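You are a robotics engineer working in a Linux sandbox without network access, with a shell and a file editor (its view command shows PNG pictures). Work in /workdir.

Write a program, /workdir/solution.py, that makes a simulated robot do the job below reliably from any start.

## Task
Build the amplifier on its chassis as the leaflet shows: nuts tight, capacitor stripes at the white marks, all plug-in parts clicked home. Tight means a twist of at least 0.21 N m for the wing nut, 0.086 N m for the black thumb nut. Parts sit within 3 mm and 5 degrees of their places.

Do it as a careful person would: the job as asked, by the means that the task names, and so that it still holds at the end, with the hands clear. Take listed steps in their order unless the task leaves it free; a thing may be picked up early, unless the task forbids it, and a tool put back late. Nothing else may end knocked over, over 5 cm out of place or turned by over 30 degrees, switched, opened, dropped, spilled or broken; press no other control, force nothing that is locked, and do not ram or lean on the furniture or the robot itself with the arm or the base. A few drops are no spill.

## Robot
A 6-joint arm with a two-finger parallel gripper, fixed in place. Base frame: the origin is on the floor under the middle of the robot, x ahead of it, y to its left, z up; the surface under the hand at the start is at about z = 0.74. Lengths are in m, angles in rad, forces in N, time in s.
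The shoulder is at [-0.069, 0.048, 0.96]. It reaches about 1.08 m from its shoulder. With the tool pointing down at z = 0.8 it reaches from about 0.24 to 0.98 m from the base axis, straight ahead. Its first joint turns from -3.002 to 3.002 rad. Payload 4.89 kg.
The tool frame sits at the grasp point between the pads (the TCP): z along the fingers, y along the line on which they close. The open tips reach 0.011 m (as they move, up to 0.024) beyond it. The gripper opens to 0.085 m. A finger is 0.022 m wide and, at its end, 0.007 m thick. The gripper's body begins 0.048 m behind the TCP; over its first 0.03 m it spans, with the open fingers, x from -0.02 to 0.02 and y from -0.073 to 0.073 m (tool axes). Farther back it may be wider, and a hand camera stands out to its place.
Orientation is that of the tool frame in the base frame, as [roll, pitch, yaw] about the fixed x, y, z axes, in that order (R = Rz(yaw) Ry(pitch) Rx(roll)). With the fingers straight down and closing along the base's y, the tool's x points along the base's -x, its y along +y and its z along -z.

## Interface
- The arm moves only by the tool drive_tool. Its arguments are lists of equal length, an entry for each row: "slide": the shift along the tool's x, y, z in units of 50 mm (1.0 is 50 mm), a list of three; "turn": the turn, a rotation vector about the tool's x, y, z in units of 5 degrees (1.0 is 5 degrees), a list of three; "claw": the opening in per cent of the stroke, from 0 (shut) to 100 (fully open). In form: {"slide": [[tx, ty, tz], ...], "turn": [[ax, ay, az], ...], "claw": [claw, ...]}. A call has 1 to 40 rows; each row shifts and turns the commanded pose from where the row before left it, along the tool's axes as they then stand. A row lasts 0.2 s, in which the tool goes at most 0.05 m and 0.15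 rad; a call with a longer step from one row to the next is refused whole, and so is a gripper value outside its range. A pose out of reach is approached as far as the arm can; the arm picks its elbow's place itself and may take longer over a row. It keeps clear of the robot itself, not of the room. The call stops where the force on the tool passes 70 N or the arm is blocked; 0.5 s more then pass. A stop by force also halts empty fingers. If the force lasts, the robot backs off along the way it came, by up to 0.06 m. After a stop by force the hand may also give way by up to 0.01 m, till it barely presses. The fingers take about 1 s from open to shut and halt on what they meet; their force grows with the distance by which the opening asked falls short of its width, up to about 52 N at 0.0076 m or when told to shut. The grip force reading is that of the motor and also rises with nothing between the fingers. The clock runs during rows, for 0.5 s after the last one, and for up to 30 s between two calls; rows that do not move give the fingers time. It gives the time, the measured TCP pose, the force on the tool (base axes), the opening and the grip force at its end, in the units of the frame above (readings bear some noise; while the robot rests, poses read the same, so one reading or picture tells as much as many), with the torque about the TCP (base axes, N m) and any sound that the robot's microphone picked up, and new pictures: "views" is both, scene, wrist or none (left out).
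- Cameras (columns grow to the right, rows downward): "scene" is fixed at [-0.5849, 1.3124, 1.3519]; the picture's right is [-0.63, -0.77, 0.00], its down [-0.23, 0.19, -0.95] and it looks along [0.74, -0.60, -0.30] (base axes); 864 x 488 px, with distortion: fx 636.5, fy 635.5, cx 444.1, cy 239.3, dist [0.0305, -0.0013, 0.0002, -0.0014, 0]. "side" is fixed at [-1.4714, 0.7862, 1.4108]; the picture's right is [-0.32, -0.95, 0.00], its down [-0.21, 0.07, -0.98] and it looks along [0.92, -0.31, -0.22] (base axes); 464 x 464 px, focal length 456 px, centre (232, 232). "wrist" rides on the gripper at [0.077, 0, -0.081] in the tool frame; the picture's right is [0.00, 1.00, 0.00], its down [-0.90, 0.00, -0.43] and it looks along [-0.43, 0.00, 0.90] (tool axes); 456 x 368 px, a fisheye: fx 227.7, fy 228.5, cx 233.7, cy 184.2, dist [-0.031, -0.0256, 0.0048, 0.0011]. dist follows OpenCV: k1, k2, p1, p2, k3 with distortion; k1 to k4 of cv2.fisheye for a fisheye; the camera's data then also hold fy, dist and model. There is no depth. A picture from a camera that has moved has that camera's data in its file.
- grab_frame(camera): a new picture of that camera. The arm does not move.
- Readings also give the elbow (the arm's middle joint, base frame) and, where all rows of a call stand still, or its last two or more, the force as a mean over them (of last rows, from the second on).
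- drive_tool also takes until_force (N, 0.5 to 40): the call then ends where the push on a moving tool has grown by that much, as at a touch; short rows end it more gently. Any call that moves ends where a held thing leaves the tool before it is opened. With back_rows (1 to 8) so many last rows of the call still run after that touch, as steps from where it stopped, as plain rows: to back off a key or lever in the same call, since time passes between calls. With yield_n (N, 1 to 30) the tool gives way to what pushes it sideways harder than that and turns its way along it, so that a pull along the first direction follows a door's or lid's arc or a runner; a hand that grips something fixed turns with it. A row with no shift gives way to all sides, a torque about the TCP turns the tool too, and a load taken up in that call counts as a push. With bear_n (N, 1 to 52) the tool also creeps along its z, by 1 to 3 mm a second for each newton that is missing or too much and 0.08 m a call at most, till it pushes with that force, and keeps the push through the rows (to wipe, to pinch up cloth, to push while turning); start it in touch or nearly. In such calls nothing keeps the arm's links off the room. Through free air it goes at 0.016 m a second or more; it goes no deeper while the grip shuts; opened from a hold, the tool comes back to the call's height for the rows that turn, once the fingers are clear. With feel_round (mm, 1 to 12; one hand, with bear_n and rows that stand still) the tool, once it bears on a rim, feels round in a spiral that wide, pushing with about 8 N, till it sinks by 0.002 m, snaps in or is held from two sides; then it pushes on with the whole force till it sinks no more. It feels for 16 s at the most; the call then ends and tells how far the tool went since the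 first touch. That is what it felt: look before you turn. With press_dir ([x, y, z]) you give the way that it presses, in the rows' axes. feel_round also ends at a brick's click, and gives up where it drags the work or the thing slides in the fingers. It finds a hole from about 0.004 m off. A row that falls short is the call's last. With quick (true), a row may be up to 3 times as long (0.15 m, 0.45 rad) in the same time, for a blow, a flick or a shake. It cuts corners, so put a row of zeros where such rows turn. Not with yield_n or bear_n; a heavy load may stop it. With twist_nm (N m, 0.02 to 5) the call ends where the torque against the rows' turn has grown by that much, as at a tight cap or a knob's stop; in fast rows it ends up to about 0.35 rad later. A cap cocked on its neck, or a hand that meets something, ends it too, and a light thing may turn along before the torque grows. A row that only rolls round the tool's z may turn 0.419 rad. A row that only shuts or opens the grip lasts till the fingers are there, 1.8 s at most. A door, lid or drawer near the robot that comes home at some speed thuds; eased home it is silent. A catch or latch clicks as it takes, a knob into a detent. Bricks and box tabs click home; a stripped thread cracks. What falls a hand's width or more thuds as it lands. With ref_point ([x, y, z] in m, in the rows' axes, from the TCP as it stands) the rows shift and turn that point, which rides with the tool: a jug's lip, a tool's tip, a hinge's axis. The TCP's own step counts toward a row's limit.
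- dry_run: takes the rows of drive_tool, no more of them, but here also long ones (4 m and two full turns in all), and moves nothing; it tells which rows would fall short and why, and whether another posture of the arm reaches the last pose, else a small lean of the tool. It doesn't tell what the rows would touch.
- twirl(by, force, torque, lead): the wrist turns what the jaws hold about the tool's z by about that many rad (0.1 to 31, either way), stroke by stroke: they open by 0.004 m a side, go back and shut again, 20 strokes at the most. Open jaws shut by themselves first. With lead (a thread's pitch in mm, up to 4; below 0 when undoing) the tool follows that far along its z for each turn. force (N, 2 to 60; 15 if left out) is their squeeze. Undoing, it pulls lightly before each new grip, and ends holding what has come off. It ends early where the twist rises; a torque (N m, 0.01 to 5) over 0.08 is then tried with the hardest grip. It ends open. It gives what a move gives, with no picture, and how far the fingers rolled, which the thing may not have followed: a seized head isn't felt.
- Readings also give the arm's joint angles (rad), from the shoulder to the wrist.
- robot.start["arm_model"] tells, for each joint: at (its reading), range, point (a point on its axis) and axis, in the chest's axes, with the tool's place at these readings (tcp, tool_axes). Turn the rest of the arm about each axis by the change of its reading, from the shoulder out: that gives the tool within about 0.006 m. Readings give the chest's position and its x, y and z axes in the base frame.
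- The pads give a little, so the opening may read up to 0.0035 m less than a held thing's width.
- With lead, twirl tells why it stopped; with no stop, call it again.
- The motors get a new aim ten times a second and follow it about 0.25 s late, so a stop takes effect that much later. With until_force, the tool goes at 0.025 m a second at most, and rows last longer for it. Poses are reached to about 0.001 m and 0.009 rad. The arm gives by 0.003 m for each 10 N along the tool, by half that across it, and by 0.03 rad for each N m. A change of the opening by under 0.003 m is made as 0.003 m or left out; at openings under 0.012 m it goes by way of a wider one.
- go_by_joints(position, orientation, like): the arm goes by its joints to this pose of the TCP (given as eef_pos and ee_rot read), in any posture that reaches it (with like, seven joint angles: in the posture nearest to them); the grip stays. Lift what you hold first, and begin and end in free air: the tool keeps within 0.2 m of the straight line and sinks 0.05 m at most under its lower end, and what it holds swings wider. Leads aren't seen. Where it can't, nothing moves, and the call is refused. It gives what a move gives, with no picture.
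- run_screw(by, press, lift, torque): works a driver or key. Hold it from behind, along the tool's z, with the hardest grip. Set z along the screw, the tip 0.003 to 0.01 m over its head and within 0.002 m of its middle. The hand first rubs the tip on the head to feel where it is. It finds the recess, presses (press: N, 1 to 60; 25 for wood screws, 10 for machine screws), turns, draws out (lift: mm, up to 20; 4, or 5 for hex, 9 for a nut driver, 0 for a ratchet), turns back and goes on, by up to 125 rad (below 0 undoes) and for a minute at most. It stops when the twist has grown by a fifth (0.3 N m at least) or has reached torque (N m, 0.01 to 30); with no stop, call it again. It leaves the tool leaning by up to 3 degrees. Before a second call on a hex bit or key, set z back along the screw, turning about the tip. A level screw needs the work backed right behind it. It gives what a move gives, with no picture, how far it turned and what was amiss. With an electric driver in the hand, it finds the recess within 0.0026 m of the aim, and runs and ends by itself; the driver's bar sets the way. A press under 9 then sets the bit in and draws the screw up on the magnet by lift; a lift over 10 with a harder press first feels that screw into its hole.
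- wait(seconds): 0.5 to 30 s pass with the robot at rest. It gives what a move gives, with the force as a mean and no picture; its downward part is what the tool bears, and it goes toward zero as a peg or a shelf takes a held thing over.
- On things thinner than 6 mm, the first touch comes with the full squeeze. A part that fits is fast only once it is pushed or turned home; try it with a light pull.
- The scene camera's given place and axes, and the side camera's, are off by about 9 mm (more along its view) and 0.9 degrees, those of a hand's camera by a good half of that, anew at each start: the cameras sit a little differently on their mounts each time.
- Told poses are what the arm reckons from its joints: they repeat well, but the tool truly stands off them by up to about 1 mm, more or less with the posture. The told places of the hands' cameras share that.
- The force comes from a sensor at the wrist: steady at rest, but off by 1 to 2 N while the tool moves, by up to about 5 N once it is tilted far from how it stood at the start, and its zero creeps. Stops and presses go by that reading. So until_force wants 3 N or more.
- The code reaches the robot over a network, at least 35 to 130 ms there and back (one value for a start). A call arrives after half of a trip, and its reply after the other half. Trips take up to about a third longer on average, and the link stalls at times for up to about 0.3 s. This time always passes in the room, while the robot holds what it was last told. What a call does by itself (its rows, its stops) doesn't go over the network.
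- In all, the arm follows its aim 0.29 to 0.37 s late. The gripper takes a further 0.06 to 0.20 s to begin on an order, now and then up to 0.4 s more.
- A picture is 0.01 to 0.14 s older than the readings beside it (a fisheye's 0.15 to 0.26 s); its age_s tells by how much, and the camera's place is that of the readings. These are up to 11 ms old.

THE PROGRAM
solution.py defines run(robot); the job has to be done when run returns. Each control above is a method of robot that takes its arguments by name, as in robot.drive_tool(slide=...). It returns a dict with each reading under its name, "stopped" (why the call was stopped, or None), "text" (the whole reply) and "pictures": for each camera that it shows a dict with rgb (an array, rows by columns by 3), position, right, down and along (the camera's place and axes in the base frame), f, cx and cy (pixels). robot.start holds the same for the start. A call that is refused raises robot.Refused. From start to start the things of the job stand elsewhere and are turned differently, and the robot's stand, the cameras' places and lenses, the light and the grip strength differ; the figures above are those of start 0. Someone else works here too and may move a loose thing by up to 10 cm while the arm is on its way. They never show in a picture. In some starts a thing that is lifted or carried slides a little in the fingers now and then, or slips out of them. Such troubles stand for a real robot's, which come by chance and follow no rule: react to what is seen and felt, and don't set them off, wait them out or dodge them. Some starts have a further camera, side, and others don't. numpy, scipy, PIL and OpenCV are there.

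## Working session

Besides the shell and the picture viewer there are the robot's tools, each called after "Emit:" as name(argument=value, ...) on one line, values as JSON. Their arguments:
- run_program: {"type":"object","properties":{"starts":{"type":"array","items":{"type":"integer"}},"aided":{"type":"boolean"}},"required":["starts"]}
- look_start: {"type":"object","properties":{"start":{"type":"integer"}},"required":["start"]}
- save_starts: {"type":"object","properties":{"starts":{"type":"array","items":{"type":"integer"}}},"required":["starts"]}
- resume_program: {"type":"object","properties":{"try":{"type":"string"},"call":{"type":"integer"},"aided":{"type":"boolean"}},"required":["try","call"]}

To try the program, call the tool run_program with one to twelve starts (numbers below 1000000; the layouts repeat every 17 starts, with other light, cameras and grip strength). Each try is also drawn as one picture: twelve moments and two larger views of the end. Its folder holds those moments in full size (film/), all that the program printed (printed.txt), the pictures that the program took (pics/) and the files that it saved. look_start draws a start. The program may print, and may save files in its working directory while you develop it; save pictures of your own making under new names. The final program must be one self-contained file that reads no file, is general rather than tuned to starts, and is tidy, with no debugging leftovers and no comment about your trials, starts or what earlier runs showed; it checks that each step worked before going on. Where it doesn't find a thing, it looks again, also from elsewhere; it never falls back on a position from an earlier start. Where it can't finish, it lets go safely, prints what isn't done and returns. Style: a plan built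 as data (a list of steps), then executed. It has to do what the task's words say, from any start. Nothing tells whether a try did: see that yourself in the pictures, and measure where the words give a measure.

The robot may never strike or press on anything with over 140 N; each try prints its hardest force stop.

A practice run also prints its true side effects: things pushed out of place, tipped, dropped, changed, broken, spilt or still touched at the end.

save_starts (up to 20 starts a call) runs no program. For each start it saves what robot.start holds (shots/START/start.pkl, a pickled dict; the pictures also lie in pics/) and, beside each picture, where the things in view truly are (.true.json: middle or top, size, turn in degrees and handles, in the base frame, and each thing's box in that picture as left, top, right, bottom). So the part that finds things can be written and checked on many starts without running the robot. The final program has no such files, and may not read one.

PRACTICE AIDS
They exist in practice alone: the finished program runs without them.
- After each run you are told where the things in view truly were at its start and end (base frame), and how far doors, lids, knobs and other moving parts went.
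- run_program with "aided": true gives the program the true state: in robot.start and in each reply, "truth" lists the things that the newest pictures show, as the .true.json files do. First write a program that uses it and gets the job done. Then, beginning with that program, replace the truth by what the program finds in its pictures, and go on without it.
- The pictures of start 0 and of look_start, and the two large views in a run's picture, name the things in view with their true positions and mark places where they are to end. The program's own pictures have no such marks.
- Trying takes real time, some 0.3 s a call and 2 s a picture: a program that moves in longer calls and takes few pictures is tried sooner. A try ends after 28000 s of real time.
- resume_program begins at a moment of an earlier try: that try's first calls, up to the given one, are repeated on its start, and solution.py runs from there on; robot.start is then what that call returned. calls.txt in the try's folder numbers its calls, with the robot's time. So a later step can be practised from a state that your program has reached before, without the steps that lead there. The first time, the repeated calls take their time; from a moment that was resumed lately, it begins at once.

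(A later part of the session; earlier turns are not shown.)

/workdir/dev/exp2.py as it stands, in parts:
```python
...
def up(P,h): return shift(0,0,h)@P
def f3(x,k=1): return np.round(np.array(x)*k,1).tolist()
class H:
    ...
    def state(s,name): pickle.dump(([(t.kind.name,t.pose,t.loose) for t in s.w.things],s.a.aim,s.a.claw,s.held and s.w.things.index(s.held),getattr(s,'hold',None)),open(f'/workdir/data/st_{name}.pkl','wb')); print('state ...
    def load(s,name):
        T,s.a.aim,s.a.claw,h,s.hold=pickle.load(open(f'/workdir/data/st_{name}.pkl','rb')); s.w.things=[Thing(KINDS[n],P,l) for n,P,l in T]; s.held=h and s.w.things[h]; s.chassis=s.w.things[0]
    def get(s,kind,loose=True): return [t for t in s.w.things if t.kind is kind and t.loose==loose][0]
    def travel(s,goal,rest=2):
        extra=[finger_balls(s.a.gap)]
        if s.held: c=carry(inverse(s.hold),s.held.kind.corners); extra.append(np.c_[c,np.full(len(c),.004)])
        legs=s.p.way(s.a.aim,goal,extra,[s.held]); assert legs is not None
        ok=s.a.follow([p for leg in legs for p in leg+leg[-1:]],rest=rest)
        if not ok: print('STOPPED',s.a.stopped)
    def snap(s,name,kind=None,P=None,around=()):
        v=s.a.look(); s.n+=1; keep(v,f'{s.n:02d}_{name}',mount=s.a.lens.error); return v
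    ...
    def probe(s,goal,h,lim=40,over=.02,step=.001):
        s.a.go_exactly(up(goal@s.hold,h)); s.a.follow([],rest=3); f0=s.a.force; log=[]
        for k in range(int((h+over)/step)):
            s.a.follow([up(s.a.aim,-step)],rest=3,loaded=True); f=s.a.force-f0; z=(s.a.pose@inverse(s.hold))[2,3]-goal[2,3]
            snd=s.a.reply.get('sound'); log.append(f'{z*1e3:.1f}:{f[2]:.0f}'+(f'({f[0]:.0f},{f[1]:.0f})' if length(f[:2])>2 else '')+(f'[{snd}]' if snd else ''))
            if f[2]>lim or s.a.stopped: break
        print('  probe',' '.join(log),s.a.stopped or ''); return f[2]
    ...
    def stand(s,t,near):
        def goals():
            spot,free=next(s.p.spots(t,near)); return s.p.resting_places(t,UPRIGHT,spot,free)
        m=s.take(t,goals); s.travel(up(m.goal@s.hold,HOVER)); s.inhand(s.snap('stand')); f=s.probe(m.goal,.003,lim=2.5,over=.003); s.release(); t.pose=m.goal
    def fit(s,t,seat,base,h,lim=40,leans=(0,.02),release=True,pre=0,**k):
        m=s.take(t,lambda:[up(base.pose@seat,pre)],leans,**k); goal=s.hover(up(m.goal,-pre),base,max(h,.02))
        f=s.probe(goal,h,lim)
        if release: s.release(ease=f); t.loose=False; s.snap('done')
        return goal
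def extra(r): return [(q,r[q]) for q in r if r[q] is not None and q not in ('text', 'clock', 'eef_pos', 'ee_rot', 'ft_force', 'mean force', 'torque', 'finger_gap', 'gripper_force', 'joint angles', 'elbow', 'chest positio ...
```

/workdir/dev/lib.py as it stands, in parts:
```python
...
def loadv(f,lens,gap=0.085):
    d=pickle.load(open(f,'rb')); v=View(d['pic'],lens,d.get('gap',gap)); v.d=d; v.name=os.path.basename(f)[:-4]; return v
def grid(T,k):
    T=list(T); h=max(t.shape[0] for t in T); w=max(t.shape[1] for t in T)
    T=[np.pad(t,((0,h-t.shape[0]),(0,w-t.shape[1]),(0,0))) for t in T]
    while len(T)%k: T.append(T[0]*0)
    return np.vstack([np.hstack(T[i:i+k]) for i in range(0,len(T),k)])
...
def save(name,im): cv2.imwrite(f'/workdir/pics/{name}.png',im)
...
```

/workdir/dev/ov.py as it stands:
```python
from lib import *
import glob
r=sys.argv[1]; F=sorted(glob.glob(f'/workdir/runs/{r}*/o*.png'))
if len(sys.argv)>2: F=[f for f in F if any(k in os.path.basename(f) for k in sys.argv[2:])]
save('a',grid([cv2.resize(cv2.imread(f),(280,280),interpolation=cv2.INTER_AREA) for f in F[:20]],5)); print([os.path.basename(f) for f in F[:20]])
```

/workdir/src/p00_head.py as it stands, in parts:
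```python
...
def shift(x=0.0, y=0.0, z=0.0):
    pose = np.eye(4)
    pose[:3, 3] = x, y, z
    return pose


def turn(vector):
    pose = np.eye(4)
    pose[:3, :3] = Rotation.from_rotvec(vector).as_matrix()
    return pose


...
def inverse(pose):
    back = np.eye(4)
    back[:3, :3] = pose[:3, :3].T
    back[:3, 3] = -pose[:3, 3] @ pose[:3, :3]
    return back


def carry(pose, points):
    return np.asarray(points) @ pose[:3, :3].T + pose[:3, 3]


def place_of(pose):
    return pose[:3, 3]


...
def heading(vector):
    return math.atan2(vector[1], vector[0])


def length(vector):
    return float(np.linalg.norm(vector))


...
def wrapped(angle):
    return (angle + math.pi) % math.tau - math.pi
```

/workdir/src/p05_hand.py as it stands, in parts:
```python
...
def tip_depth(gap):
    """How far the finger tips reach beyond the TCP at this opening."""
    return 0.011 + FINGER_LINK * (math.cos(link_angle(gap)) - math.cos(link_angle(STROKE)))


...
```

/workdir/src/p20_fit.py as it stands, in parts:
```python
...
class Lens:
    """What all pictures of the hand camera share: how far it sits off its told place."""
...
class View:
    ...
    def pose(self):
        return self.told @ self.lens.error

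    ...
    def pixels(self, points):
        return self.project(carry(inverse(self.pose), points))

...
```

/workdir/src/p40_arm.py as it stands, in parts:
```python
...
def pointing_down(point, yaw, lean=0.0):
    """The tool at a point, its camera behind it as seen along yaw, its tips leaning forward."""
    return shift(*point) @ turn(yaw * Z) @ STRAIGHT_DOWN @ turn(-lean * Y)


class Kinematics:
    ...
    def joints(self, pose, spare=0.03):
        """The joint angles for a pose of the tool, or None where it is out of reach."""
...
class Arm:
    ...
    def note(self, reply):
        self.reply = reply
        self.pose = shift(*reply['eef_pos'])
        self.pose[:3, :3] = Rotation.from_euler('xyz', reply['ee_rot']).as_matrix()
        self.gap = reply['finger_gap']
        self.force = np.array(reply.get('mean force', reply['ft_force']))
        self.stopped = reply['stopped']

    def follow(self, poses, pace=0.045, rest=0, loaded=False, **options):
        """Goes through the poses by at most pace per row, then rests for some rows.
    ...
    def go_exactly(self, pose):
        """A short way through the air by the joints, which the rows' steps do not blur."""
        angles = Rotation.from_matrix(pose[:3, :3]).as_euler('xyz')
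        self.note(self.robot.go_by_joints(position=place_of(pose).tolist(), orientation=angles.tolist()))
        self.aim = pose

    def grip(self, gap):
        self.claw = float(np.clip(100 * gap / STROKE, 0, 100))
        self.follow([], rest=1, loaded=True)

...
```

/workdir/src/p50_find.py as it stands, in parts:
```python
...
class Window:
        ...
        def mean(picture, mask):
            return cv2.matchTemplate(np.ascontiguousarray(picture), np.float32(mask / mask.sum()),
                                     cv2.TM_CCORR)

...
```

View /workdir/pics/a.png

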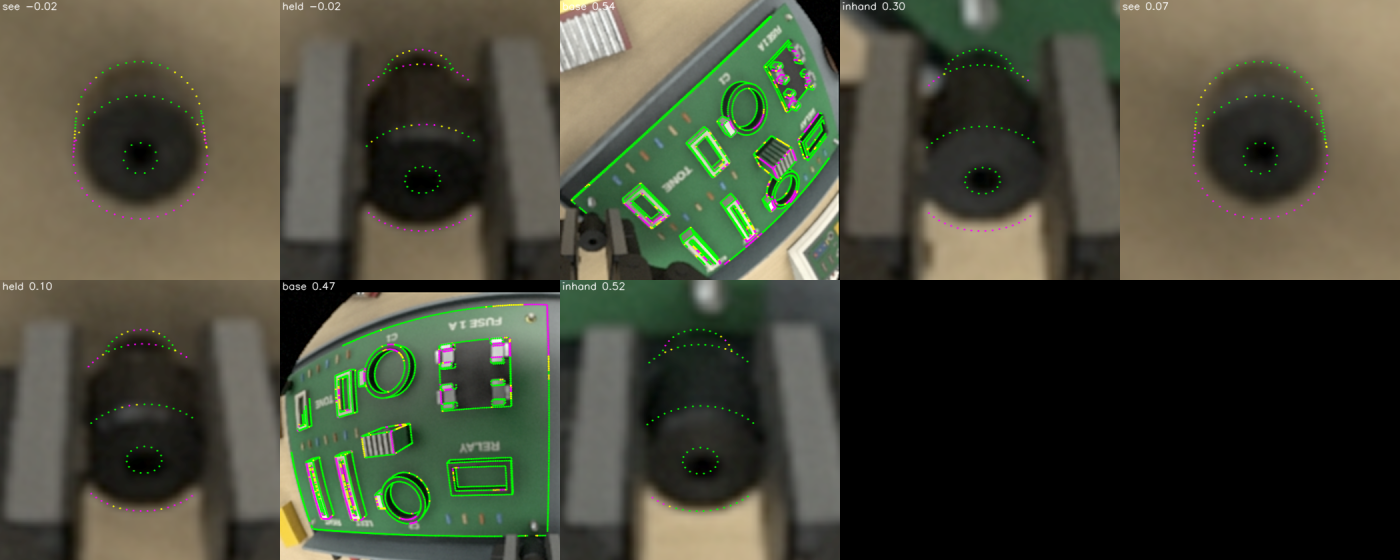

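```bash
cd /workdir && cat > solution.py <<'E'
import sys; sys.path.insert(0,'/workdir/dev')
from exp2 import *
def run(robot):
    h=H(robot,3); a=h.a; h.load('nut2'); bd=h.get(BOARD,False); t=h.held; goal=bd.pose@shift(-.096,.061,.002)
    def z(): return f3(place_of(a.pose@inverse(h.hold))-place_of(goal),1e3)
    a.follow([up(a.aim,.004)],rest=2); print(z(),a.reply['clock'])
    a.follow([],rest=1,bear_n=8,feel_round=3); print(a.reply['text'],z())
    a.follow([],rest=3); print(a.force,z()); h.snap('f'); h.state('nut2on')
    for k in range(3):
        r=robot.twirl(by=31,force=15,torque=.15,lead=.7); a.note(r); a.aim=a.pose; print(extra(r),a.gap,'z',z(),a.force)
        if r['stopped']: break
    a.claw=100*a.gap/STROKE; h.held=None; a.follow([up(a.aim,.05)],rest=2); t.loose=False; t.pose=goal; h.snap('n'); h.state('nut2done')
E
```

```text
(no output)
```

Emit:
resume_program(try="017_start3", call=310)

```text
start 3: the program ran to its end; ended at 881 s after 7 calls; force stops 0; side effects: none; picture: runs/018_start3/film.png
truly, at the start (base frame, m): rubber pad middle [0.489, 0.307, 0.762], turned -111.0 degrees; ring transformer middle [0.647, 0.182, 0.755], turned -93.0 degrees; clamp disc middle [0.57, 0.276, 0.762], turned -111.0 degrees; green main board middle [0.736, -0.478, 0.753], turned 89.0 degrees; wing nut middle [0.484, 0.179, 0.746], turned 107.0 degrees; black thumb nut middle [0.315, 0.367, 0.748], turned -108.0 degrees; black thumb nut middle [0.392, 0.389, 0.748], turned 93.0 degrees; white ceramic fuse middle [0.346, -0.523, 0.753], turned -51.0 degrees; white ceramic fuse middle [0.371, -0.503, 0.753], turned -51.0 degrees; yellow fuse cover middle [0.616, -0.277, 0.749], turned 13.0 degrees; blue relay middle [0.356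, 0.182, 0.746], turned 15.0 degrees; striped capacitor middle [0.424, -0.391, 0.752], turned 122.0 degrees; striped capacitor middle [0.717, -0.24, 0.752], turned 43.0 degrees; red amplifier card middle [0.4, -0.124, 0.747], turned -25.0 degrees; red amplifier card middle [0.384, -0.205, 0.747], turned -110.0 degrees; blue control board middle [0.565, -0.468, 0.755], turned -77.0 degrees
truly, at the end (base frame, m): rubber pad middle [0.537, 0.069, 0.75], turned -135.0 degrees; ring transformer middle [0.537, 0.068, 0.767], turned -120.0 degrees; clamp disc middle [0.537, 0.068, 0.784], turned -135.0 degrees; green main board middle [0.538, -0.097, 0.773], turned -90.0 degrees; wing nut middle [0.536, 0.069, 0.794], turned 64.0 degrees; black thumb nut middle [0.478, -0.193, 0.772], turned 62.0 degrees; black thumb nut middle [0.598, 0.0, 0.776], turned -20.0 degrees; yellow fuse cover middle [0.616, -0.277, 0.749], turned 13.0 degrees; blue relay middle [0.356, 0.182, 0.746], turned 15.0 degrees; striped capacitor middle [0.424, -0.391, 0.752], turned 122.0 degrees; striped capacitor middle [0.717, -0.24, 0.752], turned 43.0 degrees; red amplifier card middle [0.4, -0.124, 0.747], turned -25.0 degrees; red amplifier card middle [0.384, -0.205, 0.747], turned -110.0 degrees; blue control board middle [0.565, -0.468, 0.755], turned -77.0 degrees; grey ribbed knob middle [0.826, -0.164, 0.748], turned 113.0 degrees; grey ribbed knob middle [0.532, -0.396, 0.748], turned 143.0 degrees
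[0.3, 0.1, 7.4] 806.4
clock: 814.0
eef_pos: [0.6008, -0.0001, 0.795]
ee_rot: [-3.137, 0.016, 3.129]
ft_force: [-0.9, -1.4, 0.4]
mean force: [-0.72, -1.6, 7.47]
torque: [0.03, -0.01, 0.04]
finger_gap: 0.0143
gripper_force: 59.4
joint angles: [-0.25, 0.436, 0.0, 2.046, 2.499, 1.573, -0.237]
elbow: [0.236, -0.0379, 1.3449]
joints allow a turn about the tool's z of: [3.142, -2.793]
the tool went since the first touch: [-0.0025, 0.0015, -0.002]
chest position: [0.0002, -0.0001, 0.96]
chest axes: [[1.0, 0.0001, 0.0], [-0.0001, 1.0, 0.0], [0.0, 0.0, 1.0]]
stopped in row 1: it sank and bears again, or is held from two sides; the commanded pose is now the measured one [-2.1, 1.4, 5.3]
[-0.13 -0.98  0.13] [-2.1, 1.4, 5.3]
state nut2on clock 815.2
[('stopped', 'the grip shut on nothing'), ('fingers rolled', 3.648), ('strokes', 5)] 0.0281 z [4.7, -2.8, 8.1] [ 0.39 -0.13  0.03]
state nut2done clock 880.4
```

```bash
cd /workdir && head -4 <(tail -7 runs/018_start3/calls.txt) && cat > solution.py <<'E'
import sys; sys.path.insert(0,'/workdir/dev')
from exp2 import *
def run(robot):
    h=H(robot,3); a=h.a; h.load('nut2on'); bd=h.get(BOARD,False); t=h.held
    P=a.pose@inverse(h.hold); base=place_of(P)-[0,0,.005]; yaw=heading(-a.pose[:3,0]); yaw=heading(h.chassis.pose[:3,1])+(math.pi if abs(wrapped(yaw-heading(h.chassis.pose[:3,1])))>1.6 else 0)
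    base[:2]=a.pose[:2,3]
    a.grip(.020); turned=0; log=[]
    def T(turned,ang): return pointing_down(base+[0,0,.013+max(0,.005-turned*.0008/math.tau)+tip_depth(.016)],yaw+ang)
    a.go_exactly(T(0,.36)); t0=a.reply['clock']
    for k in range(70):
        a.grip(.0135)
        y0=a.reply['joint angles'][-1]
        ok=a.follow([a.aim@turn(.72*Z)],pace=.12,rest=1,loaded=True,twist_nm=.08); d=a.reply['joint angles'][-1]-y0; turned+=d
        log.append(f"{d:.2f}/{a.reply['torque'][2]:.2f}/{length(a.force[:2]):.0f}"+('' if ok else '!'))
        if not ok:
            if k<3 or turned>30: print(a.stopped)
            L=[]
            for _ in range(5): a.follow([],rest=1,loaded=True); L.append(a.reply['torque'][2])
            log.append(str(L))
            if np.mean(L)>.15: break
        a.grip(.020); a.follow([T(turned,.36)],pace=.12)
    print(' '.join(log),turned,a.gap,a.reply['clock']-t0)
    a.grip(.020); h.held=None; a.follow([up(a.aim,.05)],rest=2); t.loose=False; t.pose=bd.pose@shift(-.096,.061,.002); h.snap('n'); h.state('nut2done')
E
```

```text
311 806.4 s drive_tool
312 814.0 s drive_tool
313 815.2 s drive_tool
314 815.3 s grab_frame
```

Emit:
resume_program(try="018_start3", call=314)

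```text
start 3: the program ran to its end; ended at 1270 s after 405 calls; force stops 0; side effects: none; picture: runs/019_start3/film.png
truly, at the start (base frame, m): rubber pad middle [0.489, 0.307, 0.762], turned -111.0 degrees; ring transformer middle [0.647, 0.182, 0.755], turned -93.0 degrees; clamp disc middle [0.57, 0.276, 0.762], turned -111.0 degrees; green main board middle [0.736, -0.478, 0.753], turned 89.0 degrees; wing nut middle [0.484, 0.179, 0.746], turned 107.0 degrees; black thumb nut middle [0.315, 0.367, 0.748], turned -108.0 degrees; black thumb nut middle [0.392, 0.389, 0.748], turned 93.0 degrees; white ceramic fuse middle [0.346, -0.523, 0.753], turned -51.0 degrees; white ceramic fuse middle [0.371, -0.503, 0.753], turned -51.0 degrees; yellow fuse cover middle [0.616, -0.277, 0.749], turned 13.0 degrees; blue relay middle [0.356, 0.182, 0.746], turned 15.0 degrees; striped capacitor middle [0.424, -0.391, 0.752], turned 122.0 degrees; striped capacitor middle [0.717, -0.24, 0.752], turned 43.0 degrees; red amplifier card middle [0.4, -0.124, 0.747], turned -25.0 degrees; red amplifier card middle [0.384, -0.205, 0.747], turned -110.0 degrees; blue control board middle [0.565, -0.468, 0.755], turned -77.0 degrees
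truly, at the end (base frame, m): rubber pad middle [0.539, 0.069, 0.75], turned -136.0 degrees; ring transformer middle [0.539, 0.068, 0.767], turned -120.0 degrees; clamp disc middle [0.54, 0.069, 0.784], turned -135.0 degrees; green main board middle [0.54, -0.097, 0.773], turned -90.0 degrees; wing nut middle [0.539, 0.069, 0.794], turned 64.0 degrees; black thumb nut middle [0.479, -0.193, 0.772], turned 62.0 degrees; black thumb nut middle [0.6, 0.0, 0.772], turned 141.0 degrees; yellow fuse cover middle [0.616, -0.277, 0.749], turned 13.0 degrees; blue relay middle [0.356, 0.182, 0.746], turned 15.0 degrees; striped capacitor middle [0.717, -0.24, 0.752], turned 43.0 degrees; red amplifier card middle [0.4, -0.124, 0.747], turned -25.0 degrees; red amplifier card middle [0.384, -0.205, 0.747], turned -110.0 degrees; blue control board middle [0.565, -0.468, 0.755], turned -77.0 degrees; grey ribbed knob middle [0.826, -0.164, 0.748], turned 113.0 degrees; grey ribbed knob middle [0.532, -0.396, 0.748], turned 143.0 degrees; amplifier chassis middle [0.545, -0.049, 0.767], turned -90.0 degrees
ed; the commanded pose is now the measured one
stopped in row 3: the torque grew by the amount asked; the commanded pose is now the measured one
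stopped in row 3: the torque grew by the amount asked; the commanded pose is now the measured one
stopped in row 3: the torque grew by the amount asked; the commanded pose is now the measured one
stopped in row 3: the torque grew by the amount asked; the commanded pose is now the measured one
stopped in row 3: the torque grew by the amount asked; the commanded pose is now the measured one
stopped in row 3: the torque grew by the amount asked; the commanded pose is now the measured one
stopped in row 3: the torque grew by the amount asked; the commanded pose is now the measured one
stopped in row 3: the torque grew by the amount asked; the commanded pose is now the measured one
0.73/0.03/3 0.72/0.03/0 0.72/0.02/0 0.72/0.04/0 0.72/0.02/1! [0.01, 0.01, 0.02, 0.01, 0.01] 0.72/0.03/0 0.72/0.04/1! [0.04, 0.04, 0.04, 0.04, 0.04] 0.72/0.01/1 0.72/0.04/0 0.72/0.02/1 0.71/0.01/1 0.72/0.02/1 0.73/0.02/1 0.72/0.02/1 0.72/0.02/0 0.72/0.01/1 0.72/0.02/1 0.72/0.01/1! [0.01, 0.01, 0.01, 0.01, 0.0] 0.72/0.04/0 0.72/0.04/2 0.71/0.01/0 0.72/0.02/0! [0.03, 0.04, 0.04, 0.04, 0.04] 0.72/0.04/1 0.72/0.01/1 0.72/0.03/2 0.71/0.01/0 0.71/0.01/0 0.72/0.01/1 0.72/0.02/0 0.72/0.00/1 0.72/0.01/0! [0.02, 0.02, 0.01, 0.02, 0.01] 0.73/0.04/3 0.72/0.03/2! [0.03, 0.02, 0.03, 0.03, 0.04] 0.72/0.00/1 0.72/0.01/1 0.72/0.01/1 0.72/0.01/1 0.72/0.01/1 0.72/0.00/0 0.72/0.02/0! [0.0, 0.0, 0.0, 0.01, 0.01] 0.72/0.00/1 0.72/0.03/1! [0.04, 0.04, 0.03, 0.04, 0.04] 0.72/0.02/1 0.72/0.02/1 0.72/0.01/1 0.72/0.00/1 0.72/0.01/1 0.72/0.00/0 0.72/0.02/1 0.72/0.00/1 0.72/0.00/0 0.72/0.00/0! [0.0, 0.0, 0.0, 0.0, 0.0] 0.72/0.07/3 0.23/-0.01/0! [0.01, -0.01, 0.01, -0.01, 0.02] 0.24/0.00/0! [0.0, 0.0, 0.0, 0.0, 0.0] 0.68/-0.05/0! [0.02, 0.02, 0.03, 0.04, 0.02] 0.03/-0.10/0! [0.01, 0.0, -0.01, 0.0, -0.01] 0.12/0.04/1! [0.11, 0.09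, 0.08, 0.08, 0.1] 0.16/0.03/1! [0.07, 0.05, 0.07, 0.07, 0.09] 0.24/0.02/0! [0.07, 0.06, 0.07, 0.06, 0.07] 0.39/-0.04/0! [0.05, 0.03, 0.03, 0.03, 0.05] 0.73/-0.02/0 0.22/0.04/1! [0.07, 0.07, 0.08, 0.08, 0.08] 0.31/0.01/1! [0.05, 0.07, 0.06, 0.05, 0.07] 0.72/0.00/0 0.26/0.00/0! [0.05, 0.05, 0.04, 0.06, 0.06] 0.34/-0.03/1! [0.0, 0.02, 0.0, 0.01, 0.0] 0.21/-0.01/1! [0.01, 0.01, 0.0, 0.02, 0.0] 0.27/-0.01/0! [0.01, 0.0, 0.0, 0.02, 0.02] 0.65/-0.04/0! [0.03, 0.04, 0.02, 0.03, 0.03] 43.959000000000024 0.0203 447.9000000000001
state nut2done clock 1270.1
```

```bash
cd /workdir && tail -8 runs/019_start3/calls.txt && cat > solution.py <<'E'
import sys; sys.path.insert(0,'/workdir/dev')
from exp2 import *
def run(robot):
    h=H(robot,3); a=h.a; h.load('nut2done'); a.aim=a.pose; a.claw=100*a.gap/STROKE
    T=a.pose; print(a.gap)
    for g in (.0135,.0135,.012,.010,.0):
        a.grip(.021); a.go_exactly(T); a.grip(g); L=[(a.gap,a.reply['gripper_force'],a.reply['torque'][2])]
        for k in range(12):
            a.follow([a.aim@turn(.054*Z)],rest=1,loaded=True); L.append(a.reply['torque'][2]); 
            if extra(a.reply): L.append(extra(a.reply))
        print(g,L,a.gap)
E
```

```text
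712 1263.7 s drive_tool
713 1264.6 s drive_tool
714 1265.5 s drive_tool
715 1266.6 s drive_tool
716 1267.7 s drive_tool
717 1268.6 s drive_tool
718 1270.1 s drive_tool
719 1270.2 s grab_frame
```

Emit:
resume_program(try="019_start3", call=717)

```text
start 3: the program ran to its end; ended at 1358 s after 75 calls; force stops 0; side effects: amp nut2 is still touched; picture: runs/020_start3/film.png
truly, at the start (base frame, m): rubber pad middle [0.489, 0.307, 0.762], turned -111.0 degrees; ring transformer middle [0.647, 0.182, 0.755], turned -93.0 degrees; clamp disc middle [0.57, 0.276, 0.762], turned -111.0 degrees; green main board middle [0.736, -0.478, 0.753], turned 89.0 degrees; wing nut middle [0.484, 0.179, 0.746], turned 107.0 degrees; black thumb nut middle [0.315, 0.367, 0.748], turned -108.0 degrees; black thumb nut middle [0.392, 0.389, 0.748], turned 93.0 degrees; white ceramic fuse middle [0.346, -0.523, 0.753], turned -51.0 degrees; white ceramic fuse middle [0.371, -0.503, 0.753], turned -51.0 degrees; yellow fuse cover middle [0.616, -0.277, 0.749], turned 13.0 degrees; blue relay middle [0.356, 0.182, 0.746], turned 15.0 degrees; striped capacitor middle [0.424, -0.391, 0.752], turned 122.0 degrees; striped capacitor middle [0.717, -0.24, 0.752], turned 43.0 degrees; red amplifier card middle [0.4, -0.124, 0.747], turned -25.0 degrees; red amplifier card middle [0.384, -0.205, 0.747], turned -110.0 degrees; blue control board middle [0.565, -0.468, 0.755], turned -77.0 degrees
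truly, at the end (base frame, m): rubber pad middle [0.539, 0.069, 0.75], turned -136.0 degrees; ring transformer middle [0.539, 0.068, 0.767], turned -120.0 degrees; clamp disc middle [0.54, 0.069, 0.784], turned -135.0 degrees; green main board middle [0.54, -0.097, 0.773], turned -90.0 degrees; wing nut middle [0.539, 0.069, 0.794], turned 64.0 degrees; black thumb nut middle [0.479, -0.193, 0.772], turned 62.0 degrees; black thumb nut middle [0.6, 0.0, 0.772], turned 98.0 degrees; yellow fuse cover middle [0.616, -0.277, 0.749], turned 13.0 degrees; blue relay middle [0.356, 0.182, 0.746], turned 15.0 degrees; striped capacitor middle [0.717, -0.24, 0.752], turned 43.0 degrees; red amplifier card middle [0.4, -0.124, 0.747], turned -25.0 degrees; red amplifier card middle [0.384, -0.205, 0.747], turned -110.0 degrees; blue control board middle [0.565, -0.468, 0.755], turned -77.0 degrees; grey ribbed knob middle [0.532, -0.396, 0.748], turned 143.0 degrees; amplifier chassis middle [0.545, -0.049, 0.767], turned -90.0 degrees; stereo amplifier leaflet middle [0.802, 0.114, 0.873], turned -91.0 degrees
0.0203
0.0135 [(0.0151, 17.1, 0.05), 0.11, 0.11, 0.1, 0.13, 0.14, 0.1, 0.09, 0.07, 0.11, 0.09, 0.03, 0.03] 0.0151
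0.0135 [(0.0148, 5.0, 0.01), 0.01, 0.06, 0.1, 0.13, 0.12, 0.09, 0.11, 0.1, 0.07, 0.08, 0.08, 0.02] 0.0151
0.012 [(0.0148, 22.1, -0.04), 0.02, 0.1, 0.15, 0.18, 0.15, 0.16, 0.16, 0.17, 0.13, 0.13, 0.14, 0.13] 0.0156
0.01 [(0.0156, 34.7, 0.05), 0.05, 0.03, -0.01, 0.03, 0.09, 0.18, 0.23, 0.25, 0.27, 0.28, 0.22, 0.25] 0.0151
0.0 [(0.0156, 60.3, 0.06), 0.33, 0.17, 0.29, 0.16, 0.17, 0.07, 0.07, 0.02, 0.01, 0.12, 0.13, 0.38] 0.0143
```

```bash
cd /workdir && cat > solution.py <<'E'
import sys; sys.path.insert(0,'/workdir/dev')
from exp2 import *
def run(robot):
    h=H(robot,3); a=h.a; h.load('nut2done'); a.aim=a.pose; a.claw=100*a.gap/STROKE; bd=h.get(BOARD,False)
    a.follow([up(a.aim,.05)],rest=2)
    for y in (-19,-41):
        t=h.get(FUSE); seat=shift(-.050,y*MM,.015)@X_UP
        h.fit(t,seat,bd,.003,lim=40); print(a.reply['text'][-200:])
    h.state('fuses')
    t=h.get(RELAY); h.stand(t,t.middle)
    h.fit(t,shift(-.066,.028,.002),bd,.008,lim=45)
    h.state('relay')
    t=h.get(COVER); h.fit(t,shift(-.066,-.030,.002),bd,.014,lim=45)
    h.state('cover')
E
sed -i "s/snd=s.a.reply.get('sound')/snd=extra(s.a.reply)/" dev/exp2.py
```

```text
(no output)
```

Emit:
resume_program(try="019_start3", call=717)

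```text
start 3: the program ran to its end; ended at 1574 s after 205 calls; force stops 0; side effects: none; picture: runs/021_start3/film.png
truly, at the start (base frame, m): rubber pad middle [0.489, 0.307, 0.762], turned -111.0 degrees; ring transformer middle [0.647, 0.182, 0.755], turned -93.0 degrees; clamp disc middle [0.57, 0.276, 0.762], turned -111.0 degrees; green main board middle [0.736, -0.478, 0.753], turned 89.0 degrees; wing nut middle [0.484, 0.179, 0.746], turned 107.0 degrees; black thumb nut middle [0.315, 0.367, 0.748], turned -108.0 degrees; black thumb nut middle [0.392, 0.389, 0.748], turned 93.0 degrees; white ceramic fuse middle [0.346, -0.523, 0.753], turned -51.0 degrees; white ceramic fuse middle [0.371, -0.503, 0.753], turned -51.0 degrees; yellow fuse cover middle [0.616, -0.277, 0.749], turned 13.0 degrees; blue relay middle [0.356, 0.182, 0.746], turned 15.0 degrees; striped capacitor middle [0.424, -0.391, 0.752], turned 122.0 degrees; striped capacitor middle [0.717, -0.24, 0.752], turned 43.0 degrees; red amplifier card middle [0.4, -0.124, 0.747], turned -25.0 degrees; red amplifier card middle [0.384, -0.205, 0.747], turned -110.0 degrees; blue control board middle [0.565, -0.468, 0.755], turned -77.0 degrees
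truly, at the end (base frame, m): rubber pad middle [0.54, 0.068, 0.75], turned -136.0 degrees; ring transformer middle [0.54, 0.068, 0.767], turned -120.0 degrees; clamp disc middle [0.54, 0.068, 0.784], turned -135.0 degrees; green main board middle [0.541, -0.097, 0.773], turned -90.0 degrees; wing nut middle [0.54, 0.068, 0.794], turned 64.0 degrees; black thumb nut middle [0.48, -0.193, 0.772], turned 62.0 degrees; black thumb nut middle [0.601, 0.0, 0.772], turned 141.0 degrees; yellow fuse cover middle [0.511, -0.031, 0.772], turned 0.0 degrees; blue relay middle [0.569, -0.031, 0.776], turned -90.0 degrees; striped capacitor middle [0.717, -0.24, 0.752], turned 43.0 degrees; red amplifier card middle [0.4, -0.124, 0.747], turned -25.0 degrees; red amplifier card middle [0.384, -0.205, 0.747], turned -110.0 degrees; blue control board middle [0.565, -0.468, 0.755], turned -77.0 degrees; grey ribbed knob middle [0.826, -0.164, 0.748], turned 113.0 degrees; grey ribbed knob middle [0.532, -0.396, 0.748], turned 143.0 degrees; orange ribbed knob middle [0.251, -0.234, 0.748], turned 175.0 degrees
8,4) 0.7:23(-8,3) 0.3:24(-9,5) -0.8:25(-7,7) -1.2:26(-7,7) -1.3:30(-8,7) -1.3:32(-8,7) -1.4:33(-8,7) -1.4:35(-9,7) -1.5:38(-10,7) -1.6:41(-10,7) 
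379]
elbow: [0.1401, -0.0232, 1.3771]
joints allow a turn about the tool's z of: [3.316, -2.618]
chest position: [-0.0001, 0.0002, 0.96]
chest axes: [[1.0, 0.0, 0.0], [0.0, 1.0, 0.0], [0.0, 0.0, 1.0]]
fuse scores [46.2, 39.3, 41.4] hover d [0.7, -0.6, -0.0] lean 0 gap 0.032 F [-0.1, 0.1, -0.4] [-0.0, -0.1, 0.1] closing moved [0.0, -0.0, 0.6]
  in hand [1.2, -0.2, 0.1] [0.0, -0.0, 0.0] 0.36
  base moved [0.5, -0.2, 0.0] 0.6
  probe 2.4:2(-2,-1) 2.1:2(-2,-1) 1.4:4(-3,-1) 1.1:5(-4,1) 1.0:8(-4,-1) 1.0:11(-5,2) 1.0:14(-6,2) 1.0:16(-5,0) 1.0:20(-7,3) 0.8:22(-8,3) 0.4:23(-7,1) -0.4:24(-8,3) -1.1:26(-8,4) -1.4:28(-9,4) -1.4:28(-9,4) -1.5:31(-10,4) -1.6:34(-10,4) -1.7:37(-11,4) -1.7:39(-11,4) -1.7:42(-12,4) 
0.367]
elbow: [0.1219, -0.0181, 1.38]
joints allow a turn about the tool's z of: [3.316, -2.618]
chest position: [-0.0, -0.0001, 0.9601]
chest axes: [[1.0, 0.0, 0.0], [0.0, 1.0, 0.0], [0.0, 0.0, 1.0]]
state fuses clock 1399.9
relay scores [81.9, 52.2, 55.2] hover d [-0.1, -0.1, -0.0] lean 30 gap 0.0289 F [1.4, 1.7, -1.0] [1.5, 1.6, -0.8] closing moved [-1.2, 0.0, 2.4]
  in hand [-0.0, 0.2, 0.2] [1.2, 0.1, -0.0] 0.57
  probe 2.4:3 
relay scores [84.2, 79.3, 52.3] hover d [0.1, -0.0, -0.0] lean 0 gap 0.0289 F [0.1, 0.1, 0.2] [0.0, 0.5, 0.4] closing moved [-0.7, 0.1, -0.0]
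  in hand [0.9, 0.0, 0.2] [0.5, 0.0, 0.2] 0.79
  base moved [0.3, 0.4, 0.0] 0.5
  probe 7.0:-0 5.9:-0 5.1:0 5.1:3 5.1:5 5.0:8(-2,0) 5.0:10(-3,0) 5.0:13(-3,1) 5.1:15(-4,1) 5.1:18(-5,1) 5.2:21(-5,1) 5.2:23(-5,1) 5.2:25(-6,1) 5.0:28(-7,2) 4.8:30(-8,2) 4.6:33(-9,2) 4.4:33(-9,2) 4.3:36(-10,2) -0.9:26(-7,2)[[('heard', 'snap')]] -0.9:28(-7,2) -0.9:31(-8,2) -0.9:33(-9,2) -1.0:36(-9,2) -1.0:39(-10,3) -1.0:41(-10,3) -1.0:44(-11,3) -1.0:46(-12,3) 
state relay clock 1502.4
fuse cover scores [89.6, 78.8, 27.8] hover d [0.1, 0.1, -0.0] lean 0 gap 0.0452 F [-0.1, -0.3, -0.2] [-0.2, -0.2, 0.3] closing moved [-0.5, 0.3, -0.1]
  in hand [0.4, 0.0, -0.1] [-0.1, -1.1, 0.6] 0.68
  base moved [0.7, -0.3, 0.0] 0.6
  probe 12.9:-0 11.9:0 10.8:-0 10.0:1 9.9:3 9.6:5 6.4:1 6.5:-1 5.0:0 3.8:0 2.6:0(-1,3) 2.2:2(-2,4) 2.1:3(-1,2) 2.0:6(-2,4) 1.9:8(-2,2) 1.8:12(-4,4) 1.8:14(-3,3) 1.7:17(-4,3) 0.8:18(-5,5)[[('heard', 'snap')]] 0.7:20(-6,6) 0.7:23(-7,6) 0.7:26(-7,6) 0.7:29(-8,6) 0.8:31(-8,7) 0.8:34(-9,7) 0.8:37(-9,7) 0.8:40(-10,7) 0.8:42(-10,7) 0.7:45(-11,8) 
state cover clock 1574.2
```

```bash
cd /workdir && python dev/ov.py 021
```

```text
['o01_see.png', 'o03_held.png', 'o04_base.png', 'o04_inhand.png', 'o06_see.png', 'o08_held.png', 'o09_base.png', 'o09_inhand.png', 'o11_see.png', 'o13_held.png', 'o14_inhand.png', 'o15_see.png', 'o17_held.png', 'o18_base.png', 'o18_inhand.png', 'o20_see.png', 'o22_held.png', 'o23_base.png', 'o23_inhand.png']
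```

View /workdir/pics/a.png

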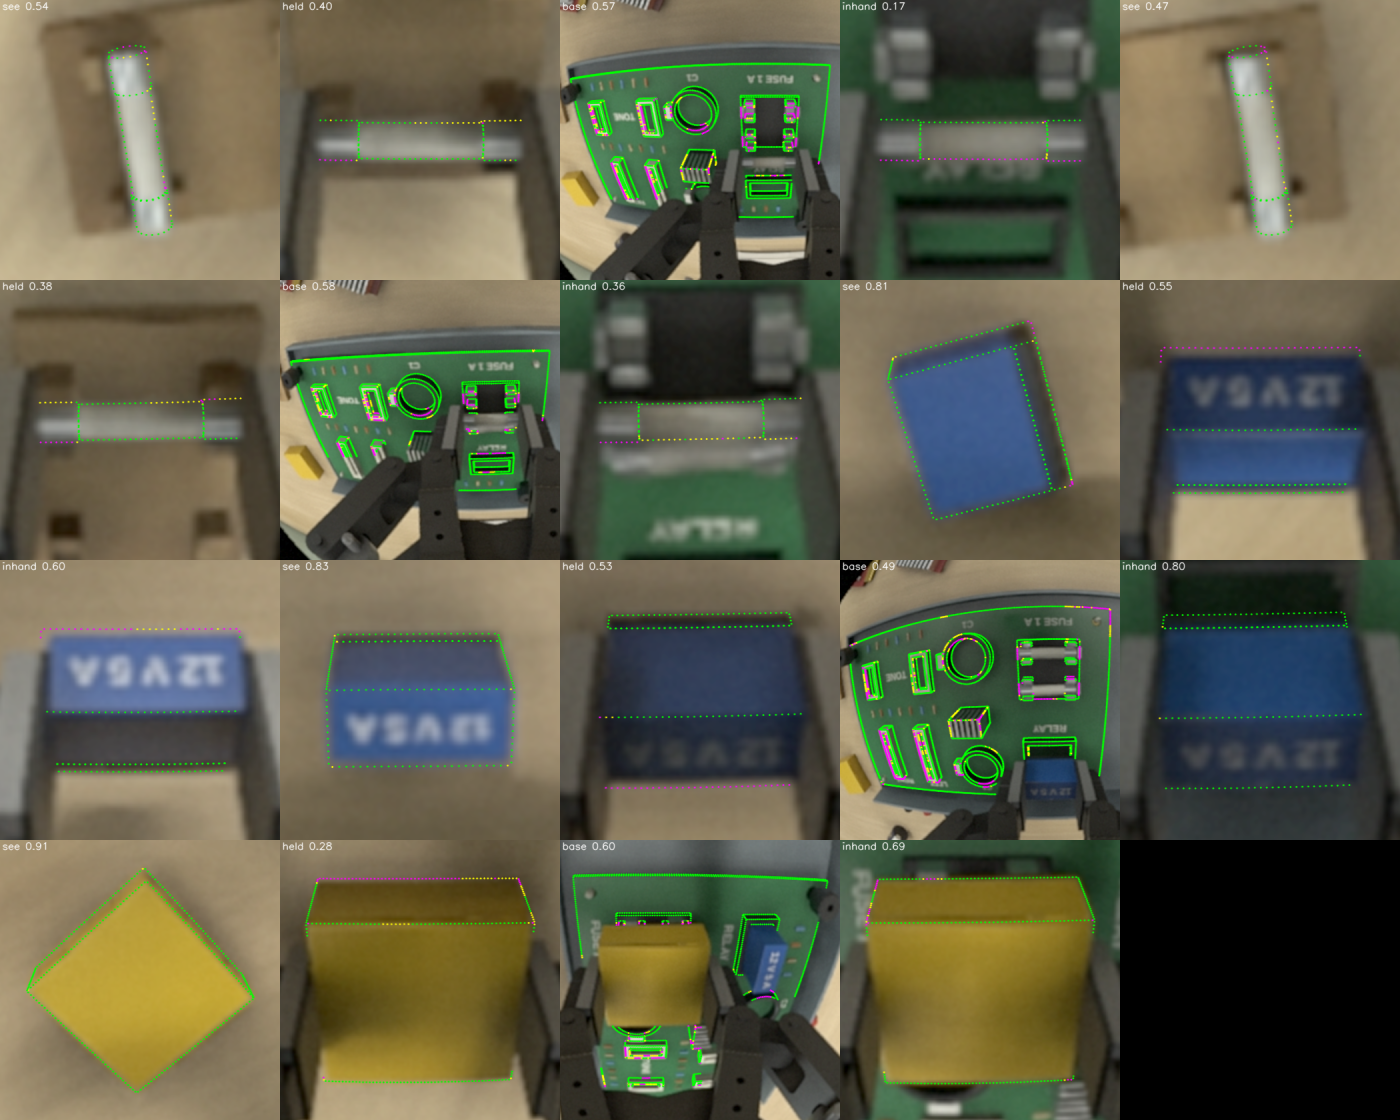

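```bash
cd /workdir && head -4 runs/021_start3/printed.txt | cut -c1-600; grep -n "grab_frame" runs/021_start3/calls.txt | tail -25 | tr '\n' ' '; python - <<'E'
import sys; sys.path.insert(0,'/workdir/dev')
from lib import *
import glob
T=[]
for n in ('05_done','09_over','10_done','18_over'):
    v=loadv(f'/workdir/runs/021_start3/{n}.pkl',Lens()); v.lens.error=v.d['mount']
    st=pickle.load(open('/workdir/data/st_fuses.pkl','rb'))[0]; B=[P for n,P,l in st if n=='main board'][0]
    c=v.pixels(carry(B,[-.066,-.03,.008])); h=62; k=600/(2*h); M=np.array([[k,0,300-k*c[0]],[0,k,300-k*c[1]]])
    im=cv2.warpAffine(v.raw[...,::-1].copy(),M,(600,600),flags=cv2.INTER_CUBIC); T.append((255*(im/255.)**.7).astype(np.uint8))
save('a',grid(T,2))
E
```

```text
fuse scores [53.1, 52.0, 42.1] hover d [0.1, -0.0, -0.0] lean 0 gap 0.032 F [0.2, -0.2, 0.4] [0.5, -0.4, 0.8] closing moved [-0.0, -0.2, 0.6]
  in hand [1.0, -0.2, 0.0] [-0.1, 0.0, -0.0] 0.19
  base moved [0.1, 0.0, 0.0] 0.57
  probe 2.5:2 2.1:4(-3,-0) 1.5:5(-4,1) 1.3:5(-3,-0) 1.0:8(-5,2) 1.0:11(-5,1) 1.0:14(-6,3) 1.0:17(-7,4) 1.0:20(-8,4) 0.8:22(-8,4) 0.7:23(-8,3) 0.3:24(-9,5) -0.8:25(-7,7) -1.2:26(-7,7) -1.3:30(-8,7) -1.3:32(-8,7) -1.4:33(-8,7) -1.4:35(-9,7) -1.5:38(-10,7) -1.6:41(-10,7) 
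314:314 815.3 s grab_frame 720:720 1278.5 s grab_frame 722:722 1282.7 s grab_frame 728:728 1289.0 s grab_frame 733:733 1298.5 s grab_frame 760:760 1336.7 s grab_frame 762:762 1342.1 s grab_frame 764:764 1346.2 s grab_frame 770:770 1352.5 s grab_frame 775:775 1361.8 s grab_frame 802:802 1400.0 s grab_frame 804:804 1403.8 s grab_frame 806:806 1410.4 s grab_frame 812:812 1416.5 s grab_frame 816:816 1424.0 s grab_frame 824:824 1436.6 s grab_frame 826:826 1438.6 s grab_frame 832:832 1444.8 s grab_frame 837:837 1454.0 s grab_frame 871:871 1502.5 s grab_frame 873:873 1505.5 s grab_frame 875:875 1508.6 s grab_frame 881:881 1514.9 s grab_frame 886:886 1522.8 s grab_frame 922:922 1574.3 s grab_frame 
```

View /workdir/pics/a.png

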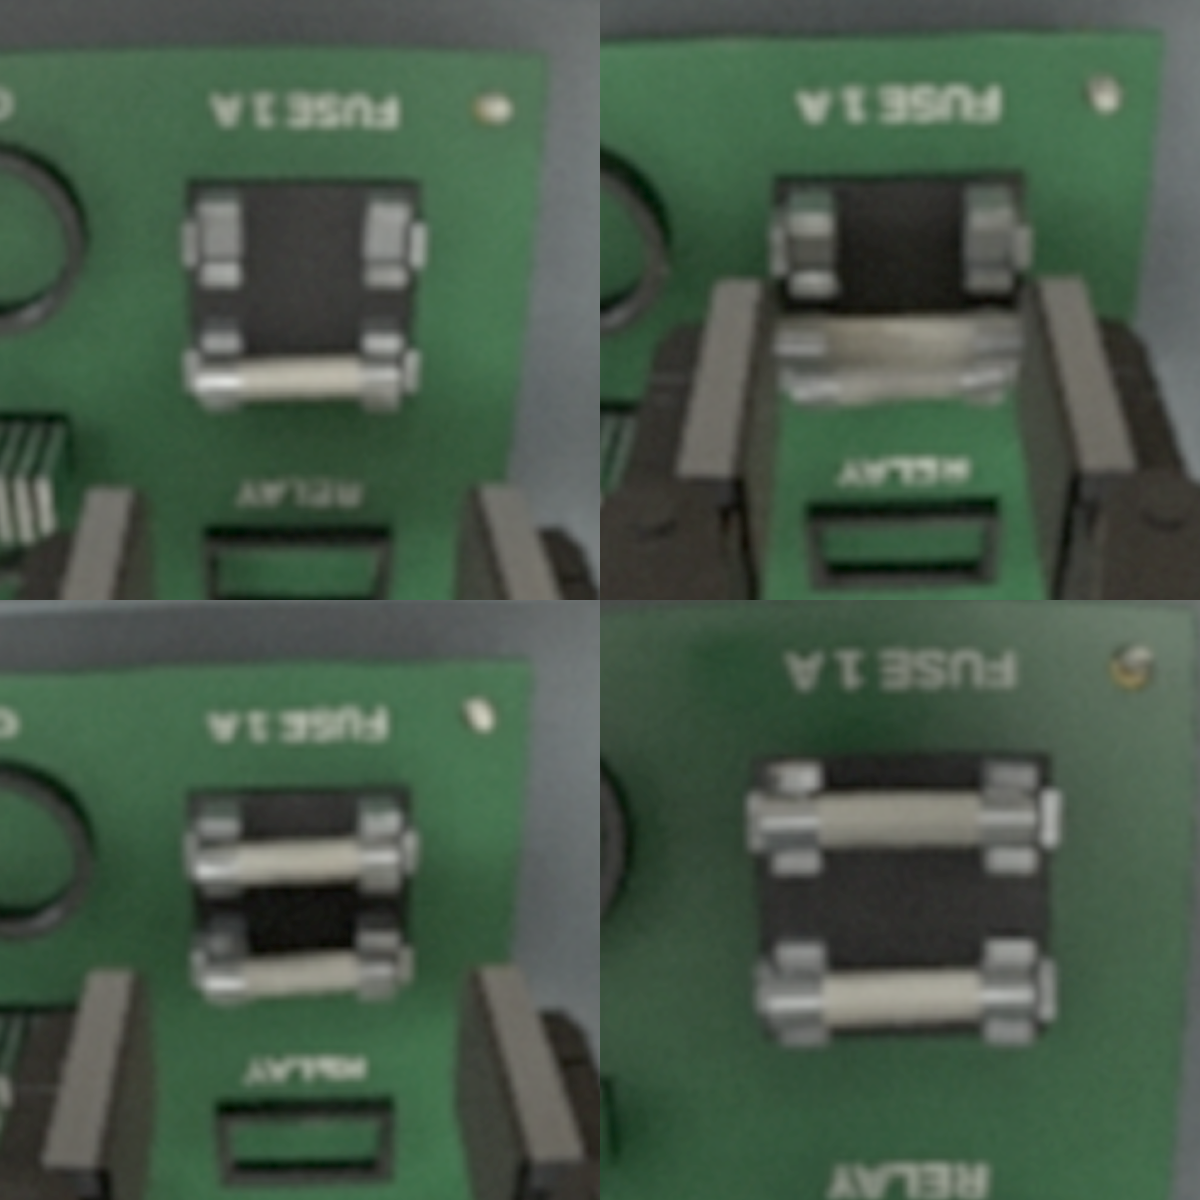

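```bash
cd /workdir && cat >> dev/exp2.py <<'E'
def poke(h,point,yaw,hh=.004,lim=45,gap=0.):
    "closed tips down onto a point; logs tip height above it"
    a=h.a; a.grip(gap); T=min((pointing_down(point+[0,0,tip_depth(gap)],yaw+k*math.pi) for k in (0,1)),key=lambda T:abs((a.kinematics.joints(T,-1))[5]))
    h.travel(up(T,.03)); h.hold=np.eye(4); h.probe(T,hh,lim); a.follow([up(a.pose,.04)],rest=2)
E
cat > solution.py <<'E'
import sys; sys.path.insert(0,'/workdir/dev')
from exp2 import *
def run(robot):
    h=H(robot,3); a=h.a; h.load('fuses'); bd=h.get(BOARD,False); yaw=heading(bd.pose[:3,1])
    for y in (-19,-41): poke(h,carry(bd.pose,[-.066,y*MM,.015]),yaw)
    h.snap('p')
    poke(h,carry(bd.pose,[-.066,0,.002]),yaw+math.pi/2,lim=5)
    poke(h,carry(h.chassis.pose,[0,.0805,.0395]),yaw,lim=5)
    poke(h,carry(h.chassis.pose,[.047+.096,-.061,.042]),yaw,lim=5)
E
```

```text
(no output)
```

Emit:
resume_program(try="021_start3", call=802)

```text
start 3: the program ran to its end; ended at 1528 s after 84 calls; force stops 0; side effects: none; picture: runs/022_start3/film.png
truly, at the start (base frame, m): rubber pad middle [0.489, 0.307, 0.762], turned -111.0 degrees; ring transformer middle [0.647, 0.182, 0.755], turned -93.0 degrees; clamp disc middle [0.57, 0.276, 0.762], turned -111.0 degrees; green main board middle [0.736, -0.478, 0.753], turned 89.0 degrees; wing nut middle [0.484, 0.179, 0.746], turned 107.0 degrees; black thumb nut middle [0.315, 0.367, 0.748], turned -108.0 degrees; black thumb nut middle [0.392, 0.389, 0.748], turned 93.0 degrees; white ceramic fuse middle [0.346, -0.523, 0.753], turned -51.0 degrees; white ceramic fuse middle [0.371, -0.503, 0.753], turned -51.0 degrees; yellow fuse cover middle [0.616, -0.277, 0.749], turned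 13.0 degrees; blue relay middle [0.356, 0.182, 0.746], turned 15.0 degrees; striped capacitor middle [0.424, -0.391, 0.752], turned 122.0 degrees; striped capacitor middle [0.717, -0.24, 0.752], turned 43.0 degrees; red amplifier card middle [0.4, -0.124, 0.747], turned -25.0 degrees; red amplifier card middle [0.384, -0.205, 0.747], turned -110.0 degrees; blue control board middle [0.565, -0.468, 0.755], turned -77.0 degrees
truly, at the end (base frame, m): rubber pad middle [0.54, 0.069, 0.75], turned -136.0 degrees; ring transformer middle [0.54, 0.068, 0.767], turned -120.0 degrees; clamp disc middle [0.54, 0.068, 0.784], turned -135.0 degrees; green main board middle [0.541, -0.097, 0.773], turned -90.0 degrees; wing nut middle [0.54, 0.069, 0.794], turned 64.0 degrees; black thumb nut middle [0.48, -0.193, 0.772], turned 62.0 degrees; black thumb nut middle [0.601, 0.0, 0.772], turned 141.0 degrees; white ceramic fuse middle [0.521, -0.032, 0.774], turned 90.0 degrees; white ceramic fuse middle [0.499, -0.032, 0.774], turned 90.0 degrees; yellow fuse cover middle [0.616, -0.277, 0.749], turned 13.0 degrees; blue relay middle [0.356, 0.182, 0.746], turned 15.0 degrees; striped capacitor middle [0.424, -0.391, 0.752], turned 122.0 degrees; striped capacitor middle [0.717, -0.24, 0.752], turned 43.0 degrees; red amplifier card middle [0.4, -0.124, 0.747], turned -25.0 degrees; red amplifier card middle [0.384, -0.205, 0.747], turned -110.0 degrees; blue control board middle [0.565, -0.468, 0.755], turned -77.0 degrees
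  probe 3.1:0 2.3:1 2.2:3 2.0:6 1.9:8 1.7:11(-2,1) 1.6:14(-3,1) 1.6:16(-3,1) 1.5:19(-4,2) 1.5:19(-4,2) 1.5:22(-4,2) 1.4:25(-5,2) 1.4:27(-6,2) 1.4:30(-6,3) 1.3:33(-7,3) 1.3:35(-8,3) 1.3:38(-8,3) 1.3:41(-9,4) 1.2:43(-9,4) 1.2:46(-10,4) 
  probe 3.3:-0 2.4:-0 2.1:2 1.9:5 1.8:8 1.7:11(-2,1) 1.7:14(-2,2) 1.6:16(-3,2) 1.6:17(-3,2) 1.5:19(-4,2) 1.5:22(-4,2) 1.5:25(-5,3) 1.4:28(-5,3) 1.4:30(-6,3) 1.4:33(-7,3) 1.3:36(-7,4) 1.3:39(-8,4) 1.3:41(-8,4) 1.3:44(-9,4) 1.3:47(-9,5) 
  probe 2.7:0 1.7:0 0.8:-0 0.1:1 0.1:3 0.1:5 
  probe 3.0:0 1.6:0 0.8:0 0.3:2 0.3:3 0.3:6 
  probe 3.0:0 2.1:1 1.1:0 0.5:1 0.5:3 0.5:6
```

```bash
cd /workdir && cat > solution.py <<'E'
import sys; sys.path.insert(0,'/workdir/dev')
from exp2 import *
def run(robot):
    h=H(robot,3); a=h.a; h.load('fuses'); bd=h.get(BOARD,False); yaw=heading(bd.pose[:3,1])
    T=min((pointing_down(carry(bd.pose,[-.066,-.041,.0128+tip_depth(.032)]),yaw+k*math.pi) for k in (0,1)),key=lambda T:abs((a.kinematics.joints(T,-1))[5]))
    a.grip(.040); h.travel(up(T,.03)); a.go_exactly(up(T,.003)); a.go_exactly(T); a.follow([],rest=2); f0=a.force; a.grip(0); print(a.gap,f0,a.force); L=[]
    def z(): return round((a.pose[2,3]-T[2,3])*1e3,1)
    for k in range(16):
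        a.follow([up(a.aim,.001)],rest=3,loaded=True); L.append((z(),round(a.force[2]-f0[2]),extra(a.reply)))
    print(L); h.snap('pulled'); L=[]
    for k in range(28):
        a.follow([up(a.aim,-.001)],rest=3,loaded=True); L.append((z(),round(a.force[2]-f0[2]),extra(a.reply)))
    print(L)
E
```

```text
(no output)
```

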